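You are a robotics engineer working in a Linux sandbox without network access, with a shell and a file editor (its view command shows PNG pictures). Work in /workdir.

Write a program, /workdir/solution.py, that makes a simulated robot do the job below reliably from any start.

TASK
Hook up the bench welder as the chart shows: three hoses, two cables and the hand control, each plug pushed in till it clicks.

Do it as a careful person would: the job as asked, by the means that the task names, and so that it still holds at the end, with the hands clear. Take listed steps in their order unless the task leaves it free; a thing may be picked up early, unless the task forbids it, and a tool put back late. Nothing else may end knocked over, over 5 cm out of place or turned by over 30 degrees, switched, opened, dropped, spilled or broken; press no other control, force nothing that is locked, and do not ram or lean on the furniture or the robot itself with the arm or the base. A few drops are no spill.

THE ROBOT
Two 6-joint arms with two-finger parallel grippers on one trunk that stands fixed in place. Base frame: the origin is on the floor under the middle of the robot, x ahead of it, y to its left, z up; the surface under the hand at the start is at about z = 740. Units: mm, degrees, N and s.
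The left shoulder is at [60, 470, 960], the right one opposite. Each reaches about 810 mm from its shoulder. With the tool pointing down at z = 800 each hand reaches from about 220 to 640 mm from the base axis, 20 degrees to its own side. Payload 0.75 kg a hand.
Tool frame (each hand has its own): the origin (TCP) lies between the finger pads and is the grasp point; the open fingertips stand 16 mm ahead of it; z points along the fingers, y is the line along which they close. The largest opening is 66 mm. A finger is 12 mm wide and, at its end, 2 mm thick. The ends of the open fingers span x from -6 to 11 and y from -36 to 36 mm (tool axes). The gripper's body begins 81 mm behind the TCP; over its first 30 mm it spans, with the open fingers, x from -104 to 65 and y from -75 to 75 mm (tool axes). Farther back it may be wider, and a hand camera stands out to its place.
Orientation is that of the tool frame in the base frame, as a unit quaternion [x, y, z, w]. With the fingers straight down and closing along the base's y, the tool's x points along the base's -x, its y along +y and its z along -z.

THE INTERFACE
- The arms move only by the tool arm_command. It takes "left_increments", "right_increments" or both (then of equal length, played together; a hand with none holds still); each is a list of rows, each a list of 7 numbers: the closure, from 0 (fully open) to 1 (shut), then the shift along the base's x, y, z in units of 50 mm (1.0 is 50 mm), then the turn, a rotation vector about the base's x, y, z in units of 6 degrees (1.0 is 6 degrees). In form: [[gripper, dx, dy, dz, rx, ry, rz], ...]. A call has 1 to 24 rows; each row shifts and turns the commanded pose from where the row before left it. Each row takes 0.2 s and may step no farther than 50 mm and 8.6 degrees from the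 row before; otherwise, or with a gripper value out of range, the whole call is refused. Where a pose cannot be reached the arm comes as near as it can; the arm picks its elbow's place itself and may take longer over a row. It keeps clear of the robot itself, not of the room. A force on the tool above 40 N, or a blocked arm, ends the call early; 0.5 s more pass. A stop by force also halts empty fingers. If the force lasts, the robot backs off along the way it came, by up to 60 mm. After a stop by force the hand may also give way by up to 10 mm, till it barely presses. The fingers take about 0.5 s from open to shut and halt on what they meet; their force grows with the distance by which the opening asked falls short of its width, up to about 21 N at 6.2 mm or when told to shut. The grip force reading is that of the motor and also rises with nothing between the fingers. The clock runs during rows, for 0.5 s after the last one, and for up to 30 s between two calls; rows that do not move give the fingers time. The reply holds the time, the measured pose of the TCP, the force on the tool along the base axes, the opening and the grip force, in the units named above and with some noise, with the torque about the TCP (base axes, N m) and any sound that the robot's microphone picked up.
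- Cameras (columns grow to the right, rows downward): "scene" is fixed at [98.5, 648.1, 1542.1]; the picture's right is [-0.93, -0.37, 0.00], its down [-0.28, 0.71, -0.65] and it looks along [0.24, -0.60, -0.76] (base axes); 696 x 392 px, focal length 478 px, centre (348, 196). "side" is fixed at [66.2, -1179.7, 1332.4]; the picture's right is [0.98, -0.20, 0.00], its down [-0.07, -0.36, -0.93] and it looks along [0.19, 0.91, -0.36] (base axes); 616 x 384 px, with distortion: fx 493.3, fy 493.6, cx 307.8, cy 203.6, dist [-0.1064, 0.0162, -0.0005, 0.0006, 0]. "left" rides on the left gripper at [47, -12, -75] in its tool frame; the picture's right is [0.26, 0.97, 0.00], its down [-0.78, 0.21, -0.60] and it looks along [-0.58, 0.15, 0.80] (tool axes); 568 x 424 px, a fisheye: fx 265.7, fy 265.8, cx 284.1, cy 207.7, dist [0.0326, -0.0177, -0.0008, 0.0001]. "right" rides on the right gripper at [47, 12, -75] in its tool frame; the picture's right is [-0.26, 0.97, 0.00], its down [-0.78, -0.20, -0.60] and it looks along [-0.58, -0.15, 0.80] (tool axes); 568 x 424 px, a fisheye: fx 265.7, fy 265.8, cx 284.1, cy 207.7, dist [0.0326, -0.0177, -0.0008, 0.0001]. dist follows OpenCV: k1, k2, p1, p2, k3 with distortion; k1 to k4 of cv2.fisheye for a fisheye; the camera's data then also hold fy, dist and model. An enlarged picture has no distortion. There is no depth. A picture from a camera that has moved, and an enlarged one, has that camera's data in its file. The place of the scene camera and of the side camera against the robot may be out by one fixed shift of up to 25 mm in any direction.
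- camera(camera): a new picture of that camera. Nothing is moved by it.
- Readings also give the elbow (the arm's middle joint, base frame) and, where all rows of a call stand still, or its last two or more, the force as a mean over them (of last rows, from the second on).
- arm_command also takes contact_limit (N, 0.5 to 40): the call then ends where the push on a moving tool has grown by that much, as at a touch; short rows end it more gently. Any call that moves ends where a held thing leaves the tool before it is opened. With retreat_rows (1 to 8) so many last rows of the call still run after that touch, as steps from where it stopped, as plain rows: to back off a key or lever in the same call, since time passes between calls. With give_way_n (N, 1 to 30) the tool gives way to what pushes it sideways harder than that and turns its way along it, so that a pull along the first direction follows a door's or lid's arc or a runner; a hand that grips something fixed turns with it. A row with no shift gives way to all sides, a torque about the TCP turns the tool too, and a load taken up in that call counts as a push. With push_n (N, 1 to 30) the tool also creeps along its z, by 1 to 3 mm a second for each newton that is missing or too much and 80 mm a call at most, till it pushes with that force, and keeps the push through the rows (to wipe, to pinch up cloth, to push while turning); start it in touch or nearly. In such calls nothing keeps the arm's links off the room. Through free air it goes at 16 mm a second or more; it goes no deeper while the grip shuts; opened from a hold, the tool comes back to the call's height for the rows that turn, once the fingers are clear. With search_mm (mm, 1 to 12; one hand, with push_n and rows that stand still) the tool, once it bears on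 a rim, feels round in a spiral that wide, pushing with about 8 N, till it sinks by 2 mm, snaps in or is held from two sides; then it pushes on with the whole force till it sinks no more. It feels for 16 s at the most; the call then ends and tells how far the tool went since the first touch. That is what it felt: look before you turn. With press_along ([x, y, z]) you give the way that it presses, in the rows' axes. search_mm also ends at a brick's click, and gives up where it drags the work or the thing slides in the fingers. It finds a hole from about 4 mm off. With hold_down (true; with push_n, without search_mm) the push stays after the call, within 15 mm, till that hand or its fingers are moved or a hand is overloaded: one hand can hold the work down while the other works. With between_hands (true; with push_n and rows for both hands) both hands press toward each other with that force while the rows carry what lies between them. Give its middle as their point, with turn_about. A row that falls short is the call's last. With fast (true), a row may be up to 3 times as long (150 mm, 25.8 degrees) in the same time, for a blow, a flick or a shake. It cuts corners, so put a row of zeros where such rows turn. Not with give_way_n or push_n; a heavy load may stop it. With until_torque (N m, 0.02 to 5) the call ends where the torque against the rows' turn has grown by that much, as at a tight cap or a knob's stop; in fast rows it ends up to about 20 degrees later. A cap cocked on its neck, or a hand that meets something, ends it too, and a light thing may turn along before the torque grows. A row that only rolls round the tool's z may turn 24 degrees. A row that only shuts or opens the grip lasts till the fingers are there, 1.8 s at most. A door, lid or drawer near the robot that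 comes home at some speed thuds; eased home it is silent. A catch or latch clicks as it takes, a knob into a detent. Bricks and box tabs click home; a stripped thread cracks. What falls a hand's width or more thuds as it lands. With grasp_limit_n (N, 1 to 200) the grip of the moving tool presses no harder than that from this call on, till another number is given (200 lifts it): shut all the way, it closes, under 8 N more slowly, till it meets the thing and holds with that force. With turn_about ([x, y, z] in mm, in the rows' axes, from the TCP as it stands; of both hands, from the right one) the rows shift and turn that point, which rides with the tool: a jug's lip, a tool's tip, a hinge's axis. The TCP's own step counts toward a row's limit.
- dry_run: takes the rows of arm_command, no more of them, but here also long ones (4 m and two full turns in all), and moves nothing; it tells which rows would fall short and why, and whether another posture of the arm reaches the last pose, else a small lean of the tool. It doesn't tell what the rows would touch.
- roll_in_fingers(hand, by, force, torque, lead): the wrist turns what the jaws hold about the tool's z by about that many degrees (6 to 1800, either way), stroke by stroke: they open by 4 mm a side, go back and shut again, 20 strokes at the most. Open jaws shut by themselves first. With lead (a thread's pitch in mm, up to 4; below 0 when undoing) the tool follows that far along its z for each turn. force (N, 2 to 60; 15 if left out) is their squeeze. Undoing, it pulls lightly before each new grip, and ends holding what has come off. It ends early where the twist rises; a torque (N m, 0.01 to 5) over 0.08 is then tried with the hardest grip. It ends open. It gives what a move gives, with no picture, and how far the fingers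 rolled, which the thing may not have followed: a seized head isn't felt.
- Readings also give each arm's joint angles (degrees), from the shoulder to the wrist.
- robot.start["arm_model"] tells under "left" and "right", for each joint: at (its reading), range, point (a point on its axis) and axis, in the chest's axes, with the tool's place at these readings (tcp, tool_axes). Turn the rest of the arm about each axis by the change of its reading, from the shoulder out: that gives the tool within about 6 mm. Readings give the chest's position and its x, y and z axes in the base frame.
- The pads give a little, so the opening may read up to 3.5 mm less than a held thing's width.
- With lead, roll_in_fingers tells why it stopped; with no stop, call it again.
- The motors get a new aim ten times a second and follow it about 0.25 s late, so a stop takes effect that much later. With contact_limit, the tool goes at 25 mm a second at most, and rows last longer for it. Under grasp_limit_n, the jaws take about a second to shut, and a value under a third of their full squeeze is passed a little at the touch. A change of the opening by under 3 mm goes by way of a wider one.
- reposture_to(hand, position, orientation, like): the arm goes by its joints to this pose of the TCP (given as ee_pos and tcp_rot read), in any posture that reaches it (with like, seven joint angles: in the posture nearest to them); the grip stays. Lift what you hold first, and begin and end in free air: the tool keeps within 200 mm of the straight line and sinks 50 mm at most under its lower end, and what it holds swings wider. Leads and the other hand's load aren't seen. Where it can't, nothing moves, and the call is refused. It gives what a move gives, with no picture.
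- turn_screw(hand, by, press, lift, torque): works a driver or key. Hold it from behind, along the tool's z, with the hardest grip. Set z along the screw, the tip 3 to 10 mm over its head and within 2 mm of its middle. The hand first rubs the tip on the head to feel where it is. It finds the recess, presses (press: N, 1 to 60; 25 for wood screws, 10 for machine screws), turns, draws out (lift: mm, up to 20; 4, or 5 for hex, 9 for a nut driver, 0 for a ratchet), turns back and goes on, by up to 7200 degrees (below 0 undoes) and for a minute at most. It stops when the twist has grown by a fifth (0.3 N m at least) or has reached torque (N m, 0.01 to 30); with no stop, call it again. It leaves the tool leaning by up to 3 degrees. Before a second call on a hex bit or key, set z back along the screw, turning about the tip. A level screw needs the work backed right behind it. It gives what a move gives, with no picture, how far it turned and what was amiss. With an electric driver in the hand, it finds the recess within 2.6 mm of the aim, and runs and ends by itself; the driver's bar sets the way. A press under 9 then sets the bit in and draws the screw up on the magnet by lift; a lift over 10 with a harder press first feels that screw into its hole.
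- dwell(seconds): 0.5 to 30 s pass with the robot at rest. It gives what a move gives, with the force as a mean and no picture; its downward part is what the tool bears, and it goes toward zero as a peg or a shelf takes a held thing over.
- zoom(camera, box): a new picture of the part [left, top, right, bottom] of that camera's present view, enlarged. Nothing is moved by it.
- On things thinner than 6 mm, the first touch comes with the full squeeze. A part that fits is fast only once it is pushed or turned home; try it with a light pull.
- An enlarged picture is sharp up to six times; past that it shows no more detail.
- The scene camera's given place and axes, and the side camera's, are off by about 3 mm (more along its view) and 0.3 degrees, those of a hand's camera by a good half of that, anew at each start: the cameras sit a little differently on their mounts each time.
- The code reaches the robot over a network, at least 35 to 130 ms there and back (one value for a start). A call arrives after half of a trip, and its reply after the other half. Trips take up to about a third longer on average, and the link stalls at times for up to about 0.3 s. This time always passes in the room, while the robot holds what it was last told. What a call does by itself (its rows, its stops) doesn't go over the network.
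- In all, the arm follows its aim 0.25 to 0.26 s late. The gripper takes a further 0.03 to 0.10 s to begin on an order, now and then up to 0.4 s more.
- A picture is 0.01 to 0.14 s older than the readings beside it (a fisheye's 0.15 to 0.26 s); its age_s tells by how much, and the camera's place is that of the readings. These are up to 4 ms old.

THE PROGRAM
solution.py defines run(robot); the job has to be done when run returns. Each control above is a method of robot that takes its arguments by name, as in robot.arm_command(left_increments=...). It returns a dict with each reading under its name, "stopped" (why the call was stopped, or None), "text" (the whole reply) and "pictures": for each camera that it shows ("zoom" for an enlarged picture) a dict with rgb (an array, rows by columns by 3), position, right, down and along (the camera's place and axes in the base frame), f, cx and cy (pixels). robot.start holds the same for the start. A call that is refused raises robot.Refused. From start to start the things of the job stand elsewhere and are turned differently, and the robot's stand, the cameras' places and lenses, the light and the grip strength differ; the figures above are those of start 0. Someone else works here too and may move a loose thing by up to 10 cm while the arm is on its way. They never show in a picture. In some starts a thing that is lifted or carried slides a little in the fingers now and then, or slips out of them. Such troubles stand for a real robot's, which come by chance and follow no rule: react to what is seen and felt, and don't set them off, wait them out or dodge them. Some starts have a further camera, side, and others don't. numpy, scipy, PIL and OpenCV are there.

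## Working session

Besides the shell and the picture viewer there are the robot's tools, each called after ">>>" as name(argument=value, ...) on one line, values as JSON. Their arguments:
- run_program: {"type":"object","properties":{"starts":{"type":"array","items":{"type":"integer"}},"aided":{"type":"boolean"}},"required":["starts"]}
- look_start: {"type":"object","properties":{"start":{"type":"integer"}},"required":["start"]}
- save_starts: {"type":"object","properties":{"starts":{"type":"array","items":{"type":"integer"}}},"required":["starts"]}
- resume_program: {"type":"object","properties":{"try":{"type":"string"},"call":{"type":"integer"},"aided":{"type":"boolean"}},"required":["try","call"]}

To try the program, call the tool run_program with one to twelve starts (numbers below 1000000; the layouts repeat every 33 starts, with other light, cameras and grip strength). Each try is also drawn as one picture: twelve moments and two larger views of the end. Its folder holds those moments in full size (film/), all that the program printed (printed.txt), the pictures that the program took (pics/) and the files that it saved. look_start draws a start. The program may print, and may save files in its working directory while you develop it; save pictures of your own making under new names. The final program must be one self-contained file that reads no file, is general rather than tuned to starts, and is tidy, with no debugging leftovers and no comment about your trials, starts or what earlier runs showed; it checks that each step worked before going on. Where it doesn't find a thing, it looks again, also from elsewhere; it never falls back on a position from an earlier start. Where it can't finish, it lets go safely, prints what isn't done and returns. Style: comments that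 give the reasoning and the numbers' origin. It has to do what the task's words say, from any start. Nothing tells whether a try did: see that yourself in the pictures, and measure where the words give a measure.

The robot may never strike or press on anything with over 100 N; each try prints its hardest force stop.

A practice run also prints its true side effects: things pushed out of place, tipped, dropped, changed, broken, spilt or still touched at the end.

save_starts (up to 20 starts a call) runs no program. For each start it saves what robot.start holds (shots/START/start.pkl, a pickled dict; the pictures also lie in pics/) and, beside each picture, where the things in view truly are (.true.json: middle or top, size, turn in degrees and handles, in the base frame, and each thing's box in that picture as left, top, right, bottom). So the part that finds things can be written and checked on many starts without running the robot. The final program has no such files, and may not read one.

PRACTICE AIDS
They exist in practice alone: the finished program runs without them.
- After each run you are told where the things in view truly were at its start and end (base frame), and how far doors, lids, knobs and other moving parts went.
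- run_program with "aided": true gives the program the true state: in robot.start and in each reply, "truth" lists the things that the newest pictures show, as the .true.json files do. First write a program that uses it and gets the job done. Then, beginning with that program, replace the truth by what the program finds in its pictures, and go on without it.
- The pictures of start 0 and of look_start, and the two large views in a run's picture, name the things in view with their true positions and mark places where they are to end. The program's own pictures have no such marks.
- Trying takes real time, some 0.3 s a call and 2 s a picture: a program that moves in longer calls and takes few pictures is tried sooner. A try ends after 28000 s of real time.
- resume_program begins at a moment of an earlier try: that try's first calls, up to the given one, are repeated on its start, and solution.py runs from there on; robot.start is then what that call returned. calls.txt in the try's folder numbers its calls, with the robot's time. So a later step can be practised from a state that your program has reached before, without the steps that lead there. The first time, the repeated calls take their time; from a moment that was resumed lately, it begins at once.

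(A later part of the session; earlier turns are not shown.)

```bash
cd /workdir; cat src/i_job.py
```

```text
# ---------------------------------------------------------------------------
# The job.
# ---------------------------------------------------------------------------
# The chart, in the task's order: hoses, cables, hand control.  Each lead's left socket comes first.
# Blue goes before red, whose loop passes round it.
CHART = [
    ('blue', [('water cooler', 'SUPPLY'), ('torch block', 'COLD')]),
    ('red', [('water cooler', 'RETURN'), ('torch block', 'HOT')]),
    ('green', [('torch block', 'GAS'), ('welder', 'GAS')]),
    ('black', [('torch block', 'POWER'), ('welder', 'MINUS')]),
    ('yellow', [('welder', 'PLUS'), ('earth block', 'WORK')]),
    ('grey', [('welder', 'REMOTE')]),
]
# The short leads, whose loops stand out stiffly once both plugs are in, and the long lead beside each.
NEIGHBOUR = {'blue': 'red', 'green': 'black', 'yellow': 'grey'}
CRUISE = 850.0            # at this height of the TCP the fingers pass over plugs that are in
WIDE_OPEN = 56.0
MIRROR = {hand: np.array([1.0, -SENSE[hand], 1.0]) for hand in HANDS}
# Views of the panels: the TCP's place and the tool's yaw and roll for the left hand, mirrored for the right.
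# They lean and turn by turns, which tells the joints' offsets apart.
SURVEY = [(340, 470, 875, 0, 0), (340, 400, 885, -18, 8), (340, 270, 880, 12, -8),
          (340, 170, 890, -15, 8), (340, 70, 870, 8, 0), (340, 30, 885, -22, -8)]
SECOND_SURVEY = [(320, 560, 880, 0, 0), (360, 440, 870, 10, 0), (320, 330, 870, 0, 0),
                 (360, 220, 880, -5, 0), (320, 120, 875, 0, 0), (330, 0, 880, -10, 0)]


def strain(q):
    """0 for an easy posture, growing towards a joint's end, a straight wrist or a straight elbow."""
    if joint_margin(q) < 4 or q[2] < 27:
        return np.inf
    return (max(0, 15 - joint_margin(q)) + 3 * max(0, 16 + q[4]) + max(0, abs(q[3]) - 135)
            + 2 * max(0, 50 - q[2]))


def hand_corners(opening):
    """The outermost points of a hand in the tool's axes: fingertips, fingers' roots, rails, bracket, camera."""
    y = opening / 2
    half = np.array([(-6, y + 3, 16), (-12, y + 28, -45), (-25, y + 42, -81), (-104, 22, -95), (65, 30, -81)])
    return np.vstack([half, half * [1, -1, 1]])


class End:
    """One plug of a lead and the socket that it belongs in."""

    def __init__(self, colour, socket):
        self.colour, self.shape, self.socket = colour, SHAPES[colour], socket
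        self.seen = None              # where it was last seen on the table
        self.clicked = self.done = False
        self.tries = 0
        self.trouble = 'a socket of this lead was not found'


class Job:
    def __init__(self, robot):
        self.robot = robot
        self.arms = {hand: Arm(robot, hand) for hand in HANDS}
        self.bench = Bench(list(self.arms.values()))
        self.busy = None              # the arm that is away from its rest
        self.carried = None           # the end that it holds, where that lay, and the pictures of the table there
        self.leads = {colour: [End(colour, self.bench.socket(*names)) for names in sockets] for colour, sockets in CHART}

    def loose(self, colour):
        return [end for end in self.leads.get(colour, []) if not end.done]

    # -- getting about ------------------------------------------------------
    def rest_joints(self, arm):
        return arm.joints_for(MIRROR[arm.hand] * [320, 400, 905], tool_axes(0, 56))

    def use(self, hand):
        """Sends the other arm to rest at its own side."""
        if self.busy and self.busy.hand != hand:
            self.travel(self.busy, self.rest_joints(self.busy))
        self.busy = self.arms.get(hand)
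        return self.busy

    def travel(self, arm, q, speed=40.0):
        """To the readings q, over the plugs that are in and well short of the panels."""
        ends = [forward(arm.hand, joints)[0] for joints in (arm.q, q)]
        path = []
        if np.linalg.norm((ends[1] - ends[0])[:2]) > 40:          # false too where q is out of reach (nan)
            low, high = sorted(end[1] for end in ends)
            near = [s.place[0] for s in self.bench.sockets() if low - 90 < s.place[1] < high + 90]
            limit = min(near, default=np.inf) - 80
            path = [bring_point(arm.hand, joints, TCP, np.array([min(x, limit), y, max(z, CRUISE)]))
                    for joints, (x, y, z) in zip((arm.q, q), ends)]
        arm.follow(path + [q], speed, still=2)

    def cost(self, arm, place, axes, opening):
        """How awkward a pose is: for the joints, and for coming within 5 mm of a unit."""
        gap = self.bench.clearance(place + hand_corners(opening) @ axes.T).min()
        return strain(arm.joints_for(place, axes)) + (6 * max(0, 5 - gap) if gap > -2 else np.inf)

    # -- looking ------------------------------------------------------------
    def unfold(self, arm):
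        """From the start, high over the table, to rest with the fingers leaning forward."""
        arm.follow([inverse(arm.hand, MIRROR[arm.hand] * [300, 400, 1050], tool_axes(0, 0), 1)], 40.0)
        arm.reposture(self.rest_joints(arm))

    def sight_panels(self, hand, place, yaw, roll):
        arm, side = self.use(hand), -SENSE[hand]
        self.travel(arm, arm.joints_for(MIRROR[hand] * place, tool_axes(side * yaw, 54, side * roll)))
        ahead = (arm.where() + 170 * heading(side * yaw)) * [1, 1, 0] + SOCKET_HEIGHT * UP
        self.bench.note(arm, arm.picture(box_round(ahead, [65, 105, 35])))

    def survey(self):
        """Each hand looks along the panels from its own side to the middle; again, if a unit is missing."""
        for arm in reversed(self.arms.values()):
            self.attempt(self.unfold, arm)
        for views in (SURVEY, SECOND_SURVEY):
            for hand in HANDS:
                for *place, yaw, roll in views:
                    self.attempt(self.sight_panels, hand, place, yaw, roll)
            trace('bench', [(u.pose) for u in self.bench.units.values()], [(a.offset, a.mount_error) for a in self.arms.values()])  #DEV
            if all(u.pose is not None for u in self.bench.units.values()):
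                break

    def on_table(self, points):
        """Which points lie on the open table: past the robot's stand and short of the units."""
        last = max(socket.place[0] for socket in self.bench.sockets())
        return (points[:, 0] > 205) & (points[:, 0] < last + 20) & (self.bench.clearance(points) > 6)

    def under_loop(self, colour, points):
        """Which points lie under a short lead's loop, or within a finger's reach of it, once the lead is hooked up."""
        left, right = ((points - end.socket.place) @ plug_axes(end.socket.inward) for end in self.leads[colour])
        return (left[..., 1] < 28) & (right[..., 1] > -28) & (np.maximum(left[..., 0], right[..., 0]) > -125)

    def look(self, spot, yaw):
        """A picture of the table round a spot, from about 200 mm; None if no arm can take it."""
        spot = np.array([max(spot[0], 335), spot[1], TABLE])       # from farther back the robot's stand is in the way
        options = []
        for arm in self.arms.values():
            for swing in (0, -15, 15, -30, 30):
                place = (spot - 60 * heading(yaw + swing)) * [1, 1, 0] + (CRUISE + 8) * UP
                for pitch in (36, 44, 52):
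                    axes = tool_axes(yaw + swing, pitch)
                    cost = self.cost(arm, place, axes, FULL_OPENING) + abs(swing) + pitch + 0.2 * SENSE[arm.hand] * spot[1]
                    options.append((cost - 15 * (arm is self.busy), arm.hand, arm.joints_for(place, axes)))
        cost, hand, q = min(options, key=lambda option: option[0])
        if np.isinf(cost):
            return None
        arm = self.use(hand)
        self.travel(arm, q)
        if arm.opening < WIDE_OPEN - 5:
            arm.grip(WIDE_OPEN)
        return arm.picture(box_round(spot, [80, 100, 10]))

    def plugs_in(self, view, colour):
        """The plugs of a colour that a picture shows on the table by both their colours and their outline."""
        plugs = []
        for front, axis, score in find_plugs(view, colour, self.on_table)[:4]:
            needed = max(0.4, 1.5 - score)
            front, axis, support = fit_lying(view, SHAPES[colour], front, axis, needed if score > 0.9 else 0)
            dev_plug(view, SHAPES[colour], front, axis, support)  #DEV
            trace('   plug', colour, front, yaw_of(axis), np.degrees(axis[2]), 'score', score, 'support', support)  #DEV
            if support > needed:
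                plugs.append((front, axis))
        return plugs

    def seek(self, end):
        """Looks for the loose plugs of the end's lead.  Returns their poses, the end's own first, and the pictures."""
        socket = end.socket
        loose = [end] + [other for other in self.loose(end.colour) if other is not end]
        yaw = yaw_of(socket.inward)
        spots = [e.socket.place - 100 * e.socket.inward if e.seen is None else e.seen - 30 * socket.inward for e in loose]
        spots += [socket.place + rot_z(yaw) @ [-back, aside, 0] for aside in (0, 120, -120, 240, -240) for back in (200, 100)]
        plugs, views = [], []
        for spot in spots:
            view = self.look(spot, yaw + (0, 15, -15)[end.tries % 3])
            if view:
                views.append(view)
                plugs += [plug for plug in self.plugs_in(view, end.colour)
                          if all(np.linalg.norm(plug[0] - known[0]) > 20 for known in plugs)]
            if len(plugs) >= len(loose) or (plugs and len(views) > 4):
                break
        plugs = plugs[:len(loose)]
        if plugs and len(loose) == 2:
            # Each plug goes to the socket on its own side, so that the lead doesn't cross itself.
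            away = loose[1].socket.place - socket.place
            plugs.sort(key=lambda plug: plug[0] @ away)
            if len(plugs) == 2 or (plugs[0][0] - socket.place) @ away > away @ away / 2:
                loose[1].seen = plugs[-1][0]
                plugs = plugs if len(plugs) == 2 else []
        if not plugs:
            raise Setback('the plug was not found')
        end.seen = plugs[0][0]
        return plugs, views

    def in_the_way(self, end, plugs, views):
        """The pose of a plug that must be laid aside before a short lead is hooked up, if there is one.

        If its lead lies over this one, it would be lifted along and left dangling.  If it lies where the loop
        will be, the fingers would later be caught in that.  While this lead lies on it, it has to wait."""
        colour = NEIGHBOUR.get(end.colour)
        for view in views if self.loose(colour) else ():
            over, under = crossings(view, colour, end.colour), crossings(view, end.colour, colour)
            for front, axis in plugs:         # a plug's own black sleeve, or a gleam on it, looks like a crossing
                back, aside, _ = ((front - over) @ plug_axes(axis)).T
                over = over[(np.abs(aside) > end.shape.radius + 5) | (back < 0) | (back > end.shape.tail + 9)]
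            for front, axis in self.plugs_in(view, colour):
                # Crossings count within a cone round the first 180 mm of the lead.
                on_top, covered = (np.sum((back < 180) & (np.abs(aside) < 8 + 0.3 * back)) > 4 for points in (over, under)
                                   for back, aside, _ in [((front - points) @ plug_axes(axis)).T])
                trace('   neighbour', front, 'on top', on_top, 'covered', covered, 'shadow', self.under_loop(end.colour, front))  #DEV
                if not covered and (on_top or self.under_loop(end.colour, front)):
                    return front, axis
        return None

    def inspect(self, end):
        """Looks at the end's socket and notes whether it is done.  Returns the pose of a plug that is only part way in."""
        socket, shape = end.socket, end.shape
        axes = tool_axes(yaw_of(socket.inward), PITCH + 4)
        place = socket.place - 56 * socket.inward + 48 * UP
        arm = self.use(min(HANDS, key=lambda hand: self.cost(self.arms[hand], place, axes, WIDE_OPEN) + 25 * (self.arms[hand] is not self.busy)))
        self.travel(arm, arm.joints_for(place, axes))
        if arm.opening < WIDE_OPEN - 5:
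            arm.grip(WIDE_OPEN)
        view = arm.picture(box_round(socket.place - 15 * socket.inward, [25, 40, 30]))
        empty = any(np.linalg.norm(view.place + view.axes @ ring.middle - socket.place) < 15 for ring in find_rings(view))
        hole = fit_ring(view, socket.place, socket.inward, [1.5, 2, 2])[0]
        front, axis, support = max((fit_plug(view, shape, hole - out * socket.inward, socket.inward, [3, 0.7, 1, 1.5, 1 + out / 3])
                                    for out in (0, 7)), key=lambda fit: fit[2])
        dev_plug(view, shape, front, axis, support)  #DEV
        # Short of its latch a plug stands out by 4 mm or more.
        stands_out = support > 0.4 and (hole - front) @ socket.inward > 3.5
        end.done = end.clicked = end.clicked and not empty and not stands_out
        trace('inspect', end.colour, socket.label, (front - hole) @ plug_axes(socket.inward), support, 'hole', hole - socket.place, 'empty', empty, 'DONE' if end.done else 'OPEN')  #DEV
        return None if end.done or empty or support < 0.4 else (front, axis)

    # -- one plug -----------------------------------------------------------
    def grasp_place(self, shape, front, axis):
        """The TCP far enough back for the hand to clear the panel when the plug is home, and so high that
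        the fingertips are level with the plug's underside."""
        return front - (13 + shape.body / 4) * axis + (FINGER_DROP - shape.radius) * UP

    def plan_entry(self, arm, end, tip, axes_for):
        """The cost and the roll about the plug's axis that is easiest on the arm."""
        socket = end.socket
        return min((max(self.cost(arm, socket.place + depth * socket.inward - axes_for(roll) @ tip, axes_for(roll), 2 * end.shape.radius)
                        for depth in (-15, end.shape.pin - 3)) + 0.8 * abs(roll), roll) for roll in range(-30, 31, 6))

    def plan_grasp(self, end, front, axis):
        """The hand, and by how much it may be turned from the plug's heading: shutting turns the plug too."""
        place, level = self.grasp_place(end.shape, front, axis), plug_axes(heading(yaw_of(axis)))
        tip = (front + end.shape.pin * axis - place) @ level @ LEVEL
        options = []
        for arm in self.arms.values():
            later = self.plan_entry(arm, end, tip, lambda roll: plug_axes(end.socket.inward) @ rot_x(roll) @ LEVEL)[0]
            for swing in range(-32, 33, 8):
                axes = tool_axes(yaw_of(axis) + swing, PITCH)
                cost = max(self.cost(arm, place, axes, 2 * end.shape.radius + 20), self.cost(arm, place + 35 * UP - 6 * axis, axes, WIDE_OPEN))
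                options.append((cost + later + 2 * abs(swing) + 5 * (arm is not self.busy), arm.hand, swing))
        cost, hand, swing = min(options)
        trace('plan', cost, hand, swing)  #DEV
        if np.isinf(cost):
            raise Setback('the plug lies out of reach')
        return hand, swing

    def pick(self, end):
        """Finds the end's plug and takes it, after laying aside a neighbour that is in the way."""
        plugs, views = self.seek(end)
        obstacle = self.in_the_way(end, plugs, views) if end.tries < 2 else None
        if obstacle:
            other = min(self.loose(NEIGHBOUR[end.colour]), key=lambda e: abs(e.socket.place[1] - obstacle[0][1]))
            # It goes to its own socket's side, beyond this lead's plugs.
            way = np.sign(other.socket.place[1] - end.socket.place[1])
            edge = way * max(way * (front - back * axis)[1] for front, axis in plugs for back in (0, 60))
            trace('OVER', other.colour, other.socket.label, obstacle[0], edge, way)  #DEV
            spot = np.array([obstacle[0][0] - 40, way * max(way * edge + 50, way * other.socket.place[1])])
            beside = self.look(spot, yaw_of(other.socket.inward))
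            self.take(other, *obstacle, views + [beside] if beside else views)
            self.lay_down(lambda fronts: way * (fronts[:, 1] - edge) > 32)
        hold = self.take(end, *plugs[0], views)
        # The pads must reach down past the plug's middle, or the push would tip it.
        if hold.front[2] < end.shape.radius - FINGER_DROP - 5.5:
            raise Setback('the fingers came down on something')
        return hold

    def take(self, end, front, axis, views):
        """Takes a plug from the table, after a close look from just above it."""
        shape = end.shape
        hand, swing = self.plan_grasp(end, front, axis)
        arm = self.use(hand)
        self.travel(arm, arm.joints_for(self.grasp_place(shape, front, axis) + 35 * UP - 6 * axis,
                                        tool_axes(yaw_of(axis) + swing, PITCH)))
        if arm.opening < WIDE_OPEN - 5:
            arm.grip(WIDE_OPEN)
        view = arm.picture(box_round(front - shape.body / 2 * axis, [30, 34, 8]))
        front, axis, support = fit_lying(view, shape, front, axis, 0.66)
        dev_plug(view, shape, front, axis, support)  #DEV
        trace('   close', end.colour, front, yaw_of(axis), np.degrees(axis[2]), 'support', support)  #DEV
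        # It may have been moved while the arm was on its way.  Later tries ask less: it may be partly hidden.
        if support < max(0.33, 0.5 - 0.05 * end.tries):
            raise Setback('the plug is no longer where it lay')
        end.seen = front
        tilt = np.clip(0.7 * np.degrees(axis[2]), -8, 3)          # where it rests on another lead
        axes, place = tool_axes(yaw_of(axis) + swing, PITCH + tilt), self.grasp_place(shape, front, axis)
        # A later try opens by another margin or grips farther back, in case a finger came down on a neighbour.
        place -= (0, 0, 0, 7)[end.tries % 4] * axis
        arm.grip(2 * shape.radius + (14, 8, 22)[end.tries % 3] + 0.5 * abs(swing))
        for height in (18, 6):
            arm.nudge(place + height * UP, axes)
        arm.nudge(place - 1.5 * UP, axes, 4.0, free=False)        # the fingertips feel for the table
        trace('touch', arm.where() - place, arm.force)  #DEV
        arm.relax()
        if arm.where()[2] > place[2] + shape.radius:
            raise Setback('the fingers came down on something')
        hold = self.shut_on(arm, shape, front, axis)
        self.carried = end, front, views
        trace('shut', arm.where() - place, arm.force, arm.opening, hold.front)  #DEV
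        arm.nudge(place + 25 * UP - 12 * axis, axes, free=False)
        return hold

    def lay_down(self, allowed=lambda fronts: True):
        """Lays the held plug down, pointing at the panels, where it and the start of its lead find bare table."""
        arm, (end, home, views) = self.busy, self.carried
        inward, shape = end.socket.inward, end.shape
        level, axes = plug_axes(inward), tool_axes(yaw_of(inward), PITCH)
        shifts = np.mgrid[-90:61:15, -150:151:10, 0:1].reshape(3, -1).T
        fronts = home * [1, 1, 0] + (TABLE + shape.radius) * UP + shifts @ level.T
        patch = np.mgrid[-130:26:4, -24:25:3, 0:1].reshape(3, -1).T @ level.T
        # A lead across the patch covers 4 % of it, and so counts as much as 200 mm of way.
        costs = (5000 * clutter(views, end.colour, fronts[:, None] + patch).mean(1)
                 + np.linalg.norm(shifts, axis=1) + 0.5 * np.abs(fronts[:, 1] - end.socket.place[1]))
        costs += 400 * sum(self.under_loop(c, fronts) for c in NEIGHBOUR if c in self.leads and c != end.colour)
        costs += 1000 * ~(allowed(fronts) & (self.bench.clearance(fronts) > 55) & (fronts[:, 0] > 340))
        front = min((fronts[k] for k in np.argsort(costs)[:60]),
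                    key=lambda front: self.cost(arm, self.grasp_place(shape, front, inward), axes, WIDE_OPEN) > 40)
        place = self.grasp_place(shape, front, inward)
        trace('lay down', home, front, np.sort(costs)[:3])  #DEV
        self.travel(arm, arm.joints_for(place + 22 * UP, axes), 25.0)
        arm.nudge(place + 2 * UP, axes, 6.0, free=False)
        end.seen = front
        self.let_go(arm)

    def shut_on(self, arm, shape, front, axis):
        arm.grip(0)
        hold = Hold(arm, shape, front, axis)
        hold.feel()
        return hold

    def pull_out(self, end, front, axis):
        """Takes a plug that is only part way in from its socket, with a fresh grip."""
        arm, shape, inward = self.busy, end.shape, end.socket.inward
        axes, place = plug_axes(axis) @ LEVEL, self.grasp_place(shape, front, axis)
        arm.grip(2 * shape.radius + 14)
        for away in (25, 8, 0):
            arm.nudge(place - away * axes[:, 2], axes)
        hold = self.shut_on(arm, shape, front, axis)
        self.carried = end, end.socket.place - 75 * inward, []
        arm.nudge(place - (shape.pin + 15) * inward, axes, 5.0, free=False)
        return hold

    def let_go(self, arm):
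        """Opens a little, so as to touch no neighbour, and draws back along the fingers."""
        arm.relax()
        arm.grip(arm.opening + 13)
        self.carried = None
        p, r = arm.pose()
        arm.nudge(p - 45 * r[:, 2], r, 15.0, free=False)

    def plug_in(self, end, hold):
        arm = hold.arm
        roll = self.plan_entry(arm, end, hold.tip, lambda roll: hold.axes_for(end.socket, roll))[1]
        entry = Entry(hold, end.socket, roll)
        # Held a little low and to the camera's side, the plug stands against the white panel and the ring shows whole.
        self.travel(arm, entry.joints(-18, 9 * SENSE[arm.hand], -10), 25.0)
        if not entry.sight([2.5, 1.5, 2.5, 1.5, 4], [3, 4, 4]):
            raise Setback('the socket does not show')
        entry.enter()
        end.clicked = entry.push()
        if not end.clicked:
            raise Setback('the plug did not click')
        self.let_go(arm)

    def connect(self, end):
        """One try at one plug."""
        trace('=====', end.colour, end.socket.label, 'try', end.tries, end.socket.place)  #DEV
        part_way = self.inspect(end) if end.tries else None
        if not end.done:
            self.plug_in(end, self.pull_out(end, *part_way) if part_way else self.pick(end))
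            self.inspect(end)

    # -- the whole job ------------------------------------------------------
    def back_off(self, tried):
        """After a setback: lays down what is still held and gets the hand into the open.
        If the hand was held back on the way, it next goes straight down, and after that just lets go."""
        arm = self.busy
        if self.carried and arm.opening > 3 and tried < 2:
            arm.relax()
            p, r = arm.pose()
            if not tried:
                arm.nudge(p - 30 * (r @ LEVEL.T)[:, 0], r, 6.0, free=False)       # the pin comes out of its hole
                return self.lay_down()
            arm.nudge(np.r_[p[:2], TABLE + FINGER_DROP + 3], r, 6.0, free=False)
        if arm:
            self.let_go(arm)

    def attempt(self, step, *arguments):
        """Runs a step.  If it fails, makes the hand safe and returns the reason."""
        troubles = Setback, self.robot.Refused, np.linalg.LinAlgError
        try:
            step(*arguments)
            return None
        except troubles as trouble:
            trace('SETBACK', trouble)  #DEV
            reason = str(trouble)
        for tried in range(5):
            try:
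                self.back_off(tried)
                break
            except troubles as trouble:  #DEV
                trace('SETBACK in recovery', trouble)  #DEV
            except troubles:
                continue
        return reason

    def run(self):
        every_end = [end for lead in self.leads.values() for end in lead]
        self.survey()
        self.leads = {colour: lead for colour, lead in self.leads.items()
                      if all(end.socket.unit.pose is not None for end in lead)}
        ends = [end for end in every_end if end.colour in self.leads]
        # Work on one plug can clear the way for another, or loosen it.  So the two ends of a lead take turns,
        # and there are several rounds, each ending with a look at all the plugs.
        for tries in (4, 7, 10):
            for colour in self.leads:
                while any(end.tries < tries for end in self.loose(colour)):
                    end = min(self.loose(colour), key=lambda end: end.tries)
                    end.trouble = self.attempt(self.connect, end) or 'the plug does not stay in'
                    end.tries += 1
            for end in sorted(ends, key=lambda end: end.socket.place[1]):
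                self.attempt(self.inspect, end)
            if all(end.done for end in ends):
                break
        self.attempt(self.use, None)
        for end in every_end:
            if not end.done:
                print(f'Not done: the {end.colour} plug is not in {end.socket}: {end.trouble}.')
        if all(end.done for end in every_end):
            print('All eleven plugs have clicked and are still in.')


def run(robot):
    Job(robot).run()
```

```bash
cd /workdir; cat src/c_view.py src/d_ring.py src/e_bench.py
```

```text
# ---------------------------------------------------------------------------
# Pictures.  Only enlarged ones are used: they are free of distortion.
# ---------------------------------------------------------------------------
SCATTER = np.vstack([np.zeros(5), np.random.default_rng(0).normal(size=(1200, 5))])     # trial changes of a pose


class View:
    """A picture and the place and axes (right, down, along) of the camera that took it."""

    def __init__(self, picture, place, axes):
        self.rgb = np.asarray(picture['rgb'], np.float32)
        self.smooth = cv2.GaussianBlur(self.rgb, (0, 0), 0.7)
        self.f = picture['f']
        self.centre = np.array([picture['cx'], picture['cy']]) - 0.5      # as array indices
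        self.place, self.axes = place, axes
        self.covered = np.zeros(self.rgb.shape[:2], np.uint8)
        self.tints = None
        self._slopes = {}

    def within(self, origin, axes):
        """The same picture, with places counted in another frame."""
        view = copy.copy(self)
        view.place, view.axes = (self.place - origin) @ axes, axes.T @ self.axes
        return view

    def cover(self, points):
        """Masks what lies behind the convex body that has these corners."""
        hull = cv2.convexHull(np.int32(self.project(points).clip(-9999, 9999)))
        cv2.fillConvexPoly(self.covered, hull, 1)
        cv2.polylines(self.covered, [hull], True, 1, 5)

    def project(self, points):
        c = (points - self.place) @ self.axes
        return self.centre + self.f * c[..., :2] / np.maximum(c[..., 2:], 1e-3)

    def rays(self, pixels):
        """Directions in the camera's own axes."""
        return np.concatenate([(pixels - self.centre) / self.f, np.ones(pixels.shape[:-1] + (1,))], -1)

    def shows(self, pixels, margin=2):
        size = np.array(self.rgb.shape[1::-1])
        return ((pixels >= margin) & (pixels <= size - 1 - margin)).all(-1) & (sample(self.covered, pixels) == 0)

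    def slopes(self, blur):
        """The gradients of the colours' logarithms, so that edges count alike in shade and light."""
        if blur not in self._slopes:
            smooth = np.log(cv2.GaussianBlur(self.rgb, (0, 0), blur) + 14.0)
            self._slopes[blur] = [cv2.Scharr(smooth, -1, *d) * (2.5 * blur / 32) for d in ((1, 0), (0, 1))]
        return self._slopes[blur]

    def contrast(self, pixels, normals, blur):
        """The strength of an edge across each normal, less what runs the other way."""
        gx, gy = (sample(g, pixels) for g in self.slopes(blur))
        across = np.linalg.norm(gx * normals[..., :1] + gy * normals[..., 1:], axis=-1)
        along = np.linalg.norm(gy * normals[..., :1] - gx * normals[..., 1:], axis=-1)
        return np.maximum(across - along, 0)


def sample(image, pixels):
    """Interpolated values at any array of pixel places."""
    flat = np.clip(pixels.reshape(-1, 2), -9, 9999).astype(np.float32)
    padded = np.concatenate([flat, np.zeros((-len(flat) % 512, 2), np.float32)]).reshape(-1, 512, 2)
    values = cv2.remap(image, padded, None, cv2.INTER_LINEAR, borderMode=cv2.BORDER_REPLICATE)
    return values.reshape((-1,) + image.shape[2:])[:len(flat)].reshape(pixels.shape[:-1] + image.shape[2:])


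def seek_edges(view, pixels, normals, reach, blur):
    """For each pixel, the distance along its normal to the likeliest edge, and that edge's strength."""
    steps = np.linspace(-reach, reach, 25)
    strength = view.contrast(pixels[:, None] + steps[:, None] * normals[:, None], normals[:, None], blur)
    peak = np.zeros_like(strength, bool)
    peak[:, 1:-1] = (strength[:, 1:-1] >= strength[:, :-2]) & (strength[:, 1:-1] > strength[:, 2:])
    best = np.argmax(peak * np.sqrt(strength) * np.exp(-(steps / reach) ** 2), 1).clip(1, len(steps) - 2)
    rows = np.arange(len(pixels))
    before, at, after = (strength[rows, best + k] for k in (-1, 0, 1))
    shift = np.clip(0.5 * (after - before) / np.maximum(2 * at - before - after, 1e-6), -1, 1)
    return steps[best] + shift * (steps[1] - steps[0]), at * peak[rows, best] * view.shows(pixels)



# ---------------------------------------------------------------------------
# A socket is a black hole in a coloured ring on a white, upright panel.
# Each point of the ring's rim gives a plane through the camera that touches the
# ring; these planes are linear in the ring's middle.
# ---------------------------------------------------------------------------
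RING = 17.0               # outer radius
TABLE = 740.0
SOCKET_HEIGHT = TABLE + 55.0


def circle(count):
    a = np.linspace(0, 2 * np.pi, count, endpoint=False)
    return np.c_[np.cos(a), np.sin(a)]


def ellipse_points(ellipse, count):
    """Points of an OpenCV ellipse and its outward normals."""
    middle, size, angle = ellipse
    axes = rot_z(angle)[:2, :2].T
    return middle + circle(count) * size / 2 @ axes, unit(circle(count) / size @ axes)


def off_ellipse(ellipse, pixels):
    middle, size, angle = ellipse
    return (np.linalg.norm((pixels - middle) @ rot_z(angle)[:2, :2] / size * 2, axis=1) - 1) * np.mean(size) / 2


def rim_steps(view, pixels, normals, level):
    """How clearly each pixel lies on a step from the ring's colour (2.5 px in) to a white above level (2.5 px out)."""
    inner, outer = (sample(view.smooth, pixels + k * normals) for k in (-2.5, 2.5))
    white = outer.min(-1) > np.maximum(0.7 * outer.max(-1), level)
    return np.clip(1 - inner.min(-1) / (outer.min(-1) + 1), 0, 0.4) * white * view.shows(pixels)


def seek_rim(view, pixels, normals, level, reach):
    """The rim's pixels near those given (the steepest rise towards white), and which of them are clear."""
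    steps = np.arange(-reach - 1, reach + 1.1, 0.25)
    whiteness = sample(view.smooth, pixels[:, None] + steps[:, None] * normals[:, None]).min(-1)
    rise = whiteness[:, 4:] - whiteness[:, :-4]
    steps = steps[2:-2]
    weight = np.maximum(rise - 0.6 * rise.max(1, keepdims=True), 0)
    weight *= np.abs(steps - steps[rise.argmax(1), None]) < 2
    found = pixels + (weight @ steps / (weight.sum(1) + 1e-9))[:, None] * normals
    inside = (rise.argmax(1) > 0) & (rise.argmax(1) < len(steps) - 1)
    return found, inside & (rim_steps(view, found, normals, level) > 0.15)


def touching_planes(view, pixels, normals):
    """The planes' normals in the camera's axes, pointing away from the ring."""
    return unit(np.c_[normals, -(normals * view.rays(pixels)[:, :2]).sum(1)])


def plane_gaps(planes, middle, facing):
    """By how many mm a ring juts through each plane (all in the camera's axes)."""
    return planes @ middle + RING * np.sqrt(1 - (planes @ facing) ** 2)


class Ring:
    """A ring as one picture shows it."""

    def __init__(self, view, planes, colour, hole):
        self.planes, self.colour = planes, colour
        facing = heading(0) @ view.axes              # the panels face the robot within about 10 degrees
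        middle = np.linalg.lstsq(planes, -plane_gaps(planes, np.zeros(3), facing), rcond=None)[0]
        self.middle = middle
        self.pixels_per_mm = view.f / np.linalg.norm(middle)
        if colour.min() > 0.62 * colour.max():
            self.kind = 'wide' if hole > 0.315 else 'grey'      # holes of 0.345 and 0.287 of the ring's width
        else:
            self.kind = ('red', 'green', 'blue')[colour.argmax()]
        self.socket = None


def find_rings(view):
    """The empty sockets of which at least 60 % of the rim show."""
    value = view.smooth.max(2)
    dark = np.uint8(value < 0.42 * cv2.morphologyEx(value, cv2.MORPH_CLOSE, np.ones((71, 71), np.uint8)))
    rings = []
    for contour in cv2.findContours(dark, cv2.RETR_LIST, cv2.CHAIN_APPROX_NONE)[0]:
        if not 12 <= len(contour) <= 260:
            continue
        middle, size, angle = hole = cv2.fitEllipse(contour)
        if not 3 < min(size) <= max(size) < 2 * min(size) or not view.shows(np.array(middle)):
            continue
        if np.abs(off_ellipse(hole, contour[:, 0])).max() > 0.9 + 0.04 * size[0] or not dark[int(middle[1]), int(middle[0])]:
            continue
        size = np.add(size, 1.0)                     # the contour runs through the last dark pixels
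        colour = np.median(sample(view.smooth, ellipse_points((middle, 2 * size, angle), 36)[0]), 0)
        # A small hole's shape says little about the ring's, so several squeezes are tried with each size.
        squeezed = [np.sqrt(size.prod()) * np.array([k, 1 / k]) for k in np.linspace(0.75, 1.0, 8)]
        trials = [(middle, s * k, angle) for s in squeezed for k in np.geomspace(2.4, 6.2, 28)]
        pixels, normals = (np.array(a) for a in zip(*(ellipse_points(e, 24) for e in trials)))
        ellipse = trials[rim_steps(view, pixels, normals, 0.8 * colour.max()).mean(1).argmax()]
        for reach, slack in ((3 + 0.05 * max(ellipse[1]), 2.0), (3.0, 0.8), (1.5, 0.5)):
            pixels, normals = ellipse_points(ellipse, 72)
            pixels, clear = seek_rim(view, pixels, normals, 0.8 * colour.max(), reach)
            good = clear
            for tolerance in (3 * slack, slack):
                if good.sum() >= 30:
                    ellipse = cv2.fitEllipse(np.float32(pixels[good]))
                    good = clear & (np.abs(off_ellipse(ellipse, pixels)) < tolerance)
            if good.sum() < 30:
                break
        width = np.sqrt(np.prod(ellipse[1]))
        if good.sum() >= 44 and np.linalg.norm(np.subtract(ellipse[0], middle)) < 0.04 * width:
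            planes = touching_planes(view, pixels[good], normals[good])
            rings.append(Ring(view, planes, colour, np.sqrt(size.prod()) / width))
    return rings


def fit_ring(view, middle, inward, spread):
    """The middle of a partly hidden ring near the given one, and the share of its rim that was found.

    spread is the doubt about its place: inward, sideways and up."""
    axes = np.array([inward, np.cross(UP, inward), UP])
    spread, spokes = np.asarray(spread, float), circle(120) @ axes[1:]
    pixels = view.project(middle + RING * spokes)
    normals = unit(np.roll(pixels, 1, 0) - np.roll(pixels, -1, 0))[:, ::-1] * [1, -1]
    normals *= np.sign(normals[0] @ (pixels[0] - view.project(middle)))
    level = 0.55 * np.percentile(sample(view.smooth, view.project(middle + 1.3 * RING * spokes)).min(-1), 92)
    change = np.zeros(3)
    for share in (1.0, 0.4, 0.15):
        trials = change + share * spread * SCATTER[:, :3]
        steps = rim_steps(view, view.project((middle + trials @ axes)[:, None] + RING * spokes), normals, level)
        change = trials[np.argmax(steps.mean(1) - 0.001 * ((trials / spread) ** 2).sum(1))]
    for reach in (4.0, 2.5, 2.0):
        pixels, clear = seek_rim(view, view.project(middle + change @ axes + RING * spokes), normals, level, reach)
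        planes = touching_planes(view, pixels[clear], normals[clear])
        slopes = planes @ view.axes.T @ axes.T
        gaps = plane_gaps(planes, (middle - view.place) @ view.axes, inward @ view.axes)
        for _ in range(4):
            weight = 0.5 / (0.08 ** 2 + (gaps + slopes @ change) ** 2)       # a rim is found within 0.08 mm
            change = -np.linalg.solve(slopes.T * weight @ slopes + np.diag(spread ** -2.0), slopes.T * weight @ gaps)
    return middle + change @ axes, np.sum(np.abs(gaps + slopes @ change) < 0.15) / len(spokes)


# ---------------------------------------------------------------------------
# The bench: where the four units stand.  The rings also serve to calibrate the
# arms, so the units' poses, the joints' offsets and the cameras' mounts are
# fitted together to all the rings seen so far.
# ---------------------------------------------------------------------------
# Each unit's width with its feet, the spacing of its sockets, and those from left to right as its panel names them.
UNITS = {
    'water cooler': (156.0, 62.0, [('RETURN', 'red'), ('SUPPLY', 'blue')]),
    'torch block': (290.0, 60.0, [('COLD', 'blue'), ('HOT', 'red'), ('POWER', 'grey'), ('GAS', 'green')]),
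    'welder': (236.0, 58.0, [('GAS', 'green'), ('MINUS', 'grey'), ('REMOTE', 'wide'), ('PLUS', 'grey')]),
    'earth block': (130.0, 0.0, [('WORK', 'grey')]),
}
OFFSET_SD = np.array([1.5, 1.5, 1.5, 2.0, 2.0, 4.0])       # the readings are out by 2 to 6 degrees in all
MOUNT_SD = np.array([1.7, 1.7, 1.7, 0.2, 0.2, 0.2])        # a good half of 3 mm and 0.3 degrees
SLACK_SD = np.full(6, 0.15)                                # the part of the offsets that changes with the posture


class Unit:
    def __init__(self, name, width, spacing, sockets):
        self.name, self.width, self.spacing = name, width, spacing
        self.pose = None                                   # x, y of the middle of its sockets, and yaw
        self.sockets = [Socket(self, label, kind, ((len(sockets) - 1) / 2 - k) * spacing)
                        for k, (label, kind) in enumerate(sockets)]


class Socket:
    def __init__(self, owner, label, kind, shift):
        self.unit, self.label, self.kind, self.shift = owner, label, kind, shift

    def __str__(self):
        return f"the {self.unit.name}'s {self.label} socket"

    @property
    def inward(self):
        return heading(self.unit.pose[2])

    @property
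    def place(self):
        x, y, yaw = self.unit.pose
        return np.array([x, y, SOCKET_HEIGHT]) + self.shift * heading(yaw + 90)


class Sighting:
    """The rings of one picture."""

    def __init__(self, arm, rings):
        self.arm, self.q, self.rings = arm, arm.q.copy(), rings
        self.slack = np.zeros(6)

    def place_of(self, ring):
        place, axes = self.arm.camera(self.q + self.slack)
        return place + axes @ ring.middle

    def misfit(self):
        """The rims' errors in units of their scatter."""
        place, axes = self.arm.camera(self.q + self.slack)
        errors = []
        for ring in self.rings:
            if ring.socket:
                gaps = plane_gaps(ring.planes, (ring.socket.place - place) @ axes, ring.socket.inward @ axes)
                # Blur widens or narrows a whole rim alike, so its mean gap counts for little.
                errors.append((gaps - 0.9 * gaps.mean()) * ring.pixels_per_mm / 0.3)
        return np.concatenate(errors)


class Bench:
    def __init__(self, arms):
        self.arms = arms
        self.units = {name: Unit(name, *row) for name, row in UNITS.items()}
        self.sightings = []

    def socket(self, name, label):
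        return next(socket for socket in self.units[name].sockets if socket.label == label)

    def sockets(self):
        """The sockets whose places are known."""
        return [socket for u in self.units.values() if u.pose is not None for socket in u.sockets]

    def clearance(self, points):
        """How far each point lies in front of the units or beside them, seen from above."""
        gaps = [np.maximum(-c[:, 0], np.abs(c[:, 1]) - u.width / 2) for u in self.units.values() if u.pose is not None
                for c in [(points - u.pose * [1, 1, 0]) @ rot_z(u.pose[2])]]
        return np.min(gaps, 0) if gaps else np.full(len(points), np.inf)

    def note(self, arm, view):
        """Adds the rings that a picture shows."""
        sighting = Sighting(arm, find_rings(view))
        sighting.rings = [r for r in sighting.rings if abs(sighting.place_of(r)[2] - SOCKET_HEIGHT) < 45]
        self.sightings.append(sighting)
        self.name_pairs(sighting)
        self.adjust()
        if self.name_singles():
            self.adjust()

    def name_pairs(self, sighting):
        """Two rings side by side tell which they are: no pair of kinds occurs twice."""
        rings = sorted(sighting.rings, key=lambda ring: -sighting.place_of(ring)[1])
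        for left, right in zip(rings, rings[1:]):
            gap = sighting.place_of(left) - sighting.place_of(right)
            for u in self.units.values():
                for a, b in zip(u.sockets, u.sockets[1:]):
                    if (a.kind, b.kind) == (left.kind, right.kind) and abs(gap[1] - u.spacing) < 9 and abs(gap[0]) < 35:
                        left.socket, right.socket = a, b
                        if u.pose is None:
                            u.pose = sighting.place_of(left) * [1, 1, 0] - [0, a.shift, 0]

    def name_singles(self):
        """Names lone rings by the units already placed; the lone grey one right of the welder is WORK."""
        welder, earth = self.units['welder'], self.units['earth block']
        named = False
        for sighting in self.sightings:
            for ring in (r for r in sighting.rings if not r.socket):
                place = sighting.place_of(ring)
                if earth.pose is None and welder.pose is not None and ring.kind == 'grey':
                    if place[1] < welder.sockets[-1].place[1] - 50:
                        earth.pose = place * [1, 1, 0]
                for socket in self.sockets():
                    if socket.kind == ring.kind and np.linalg.norm((socket.place - place) * [0.5, 1, 0.5]) < 20:
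                        ring.socket, named = socket, True
        return named

    def adjust(self):
        """Gauss-Newton steps on all the unknowns, which are changed in place."""
        sightings = [s for s in self.sightings if any(ring.socket for ring in s.rings)]
        blocks = [(a.offset, OFFSET_SD) for a in self.arms] + [(a.mount_error, MOUNT_SD) for a in self.arms]
        blocks += [(u.pose, np.array([1e4, 1e4, 15.0])) for u in self.units.values() if u.pose is not None]
        blocks += [(s.slack, SLACK_SD) for s in sightings]
        ends = np.cumsum([len(values) for values, _ in blocks])
        index = {id(values): np.arange(end - len(values), end) for (values, _), end in zip(blocks, ends)}
        prior = np.concatenate([sd ** -2.0 for _, sd in blocks])
        for _ in range(8):
            normal, pull = np.diag(prior), -prior * np.concatenate([values for values, _ in blocks])
            for s in sightings:
                used = [s.arm.offset, s.arm.mount_error, s.slack]
                used += [u.pose for u in {ring.socket.unit for ring in s.rings if ring.socket}]
                misfit, rows = s.misfit(), []
                for values in used:
                    for k in range(len(values)):
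                        values[k] += 1e-3
                        rows.append((s.misfit() - misfit) / 1e-3)
                        values[k] -= 1e-3
                rows, at = np.array(rows), np.concatenate([index[id(values)] for values in used])
                normal[np.ix_(at, at)] += rows @ rows.T
                pull[at] -= rows @ misfit
            step = np.linalg.solve(normal, pull)
            for values, _ in blocks:
                values += step[index[id(values)]]
            if np.abs(step).max() < 0.3:
                break
```

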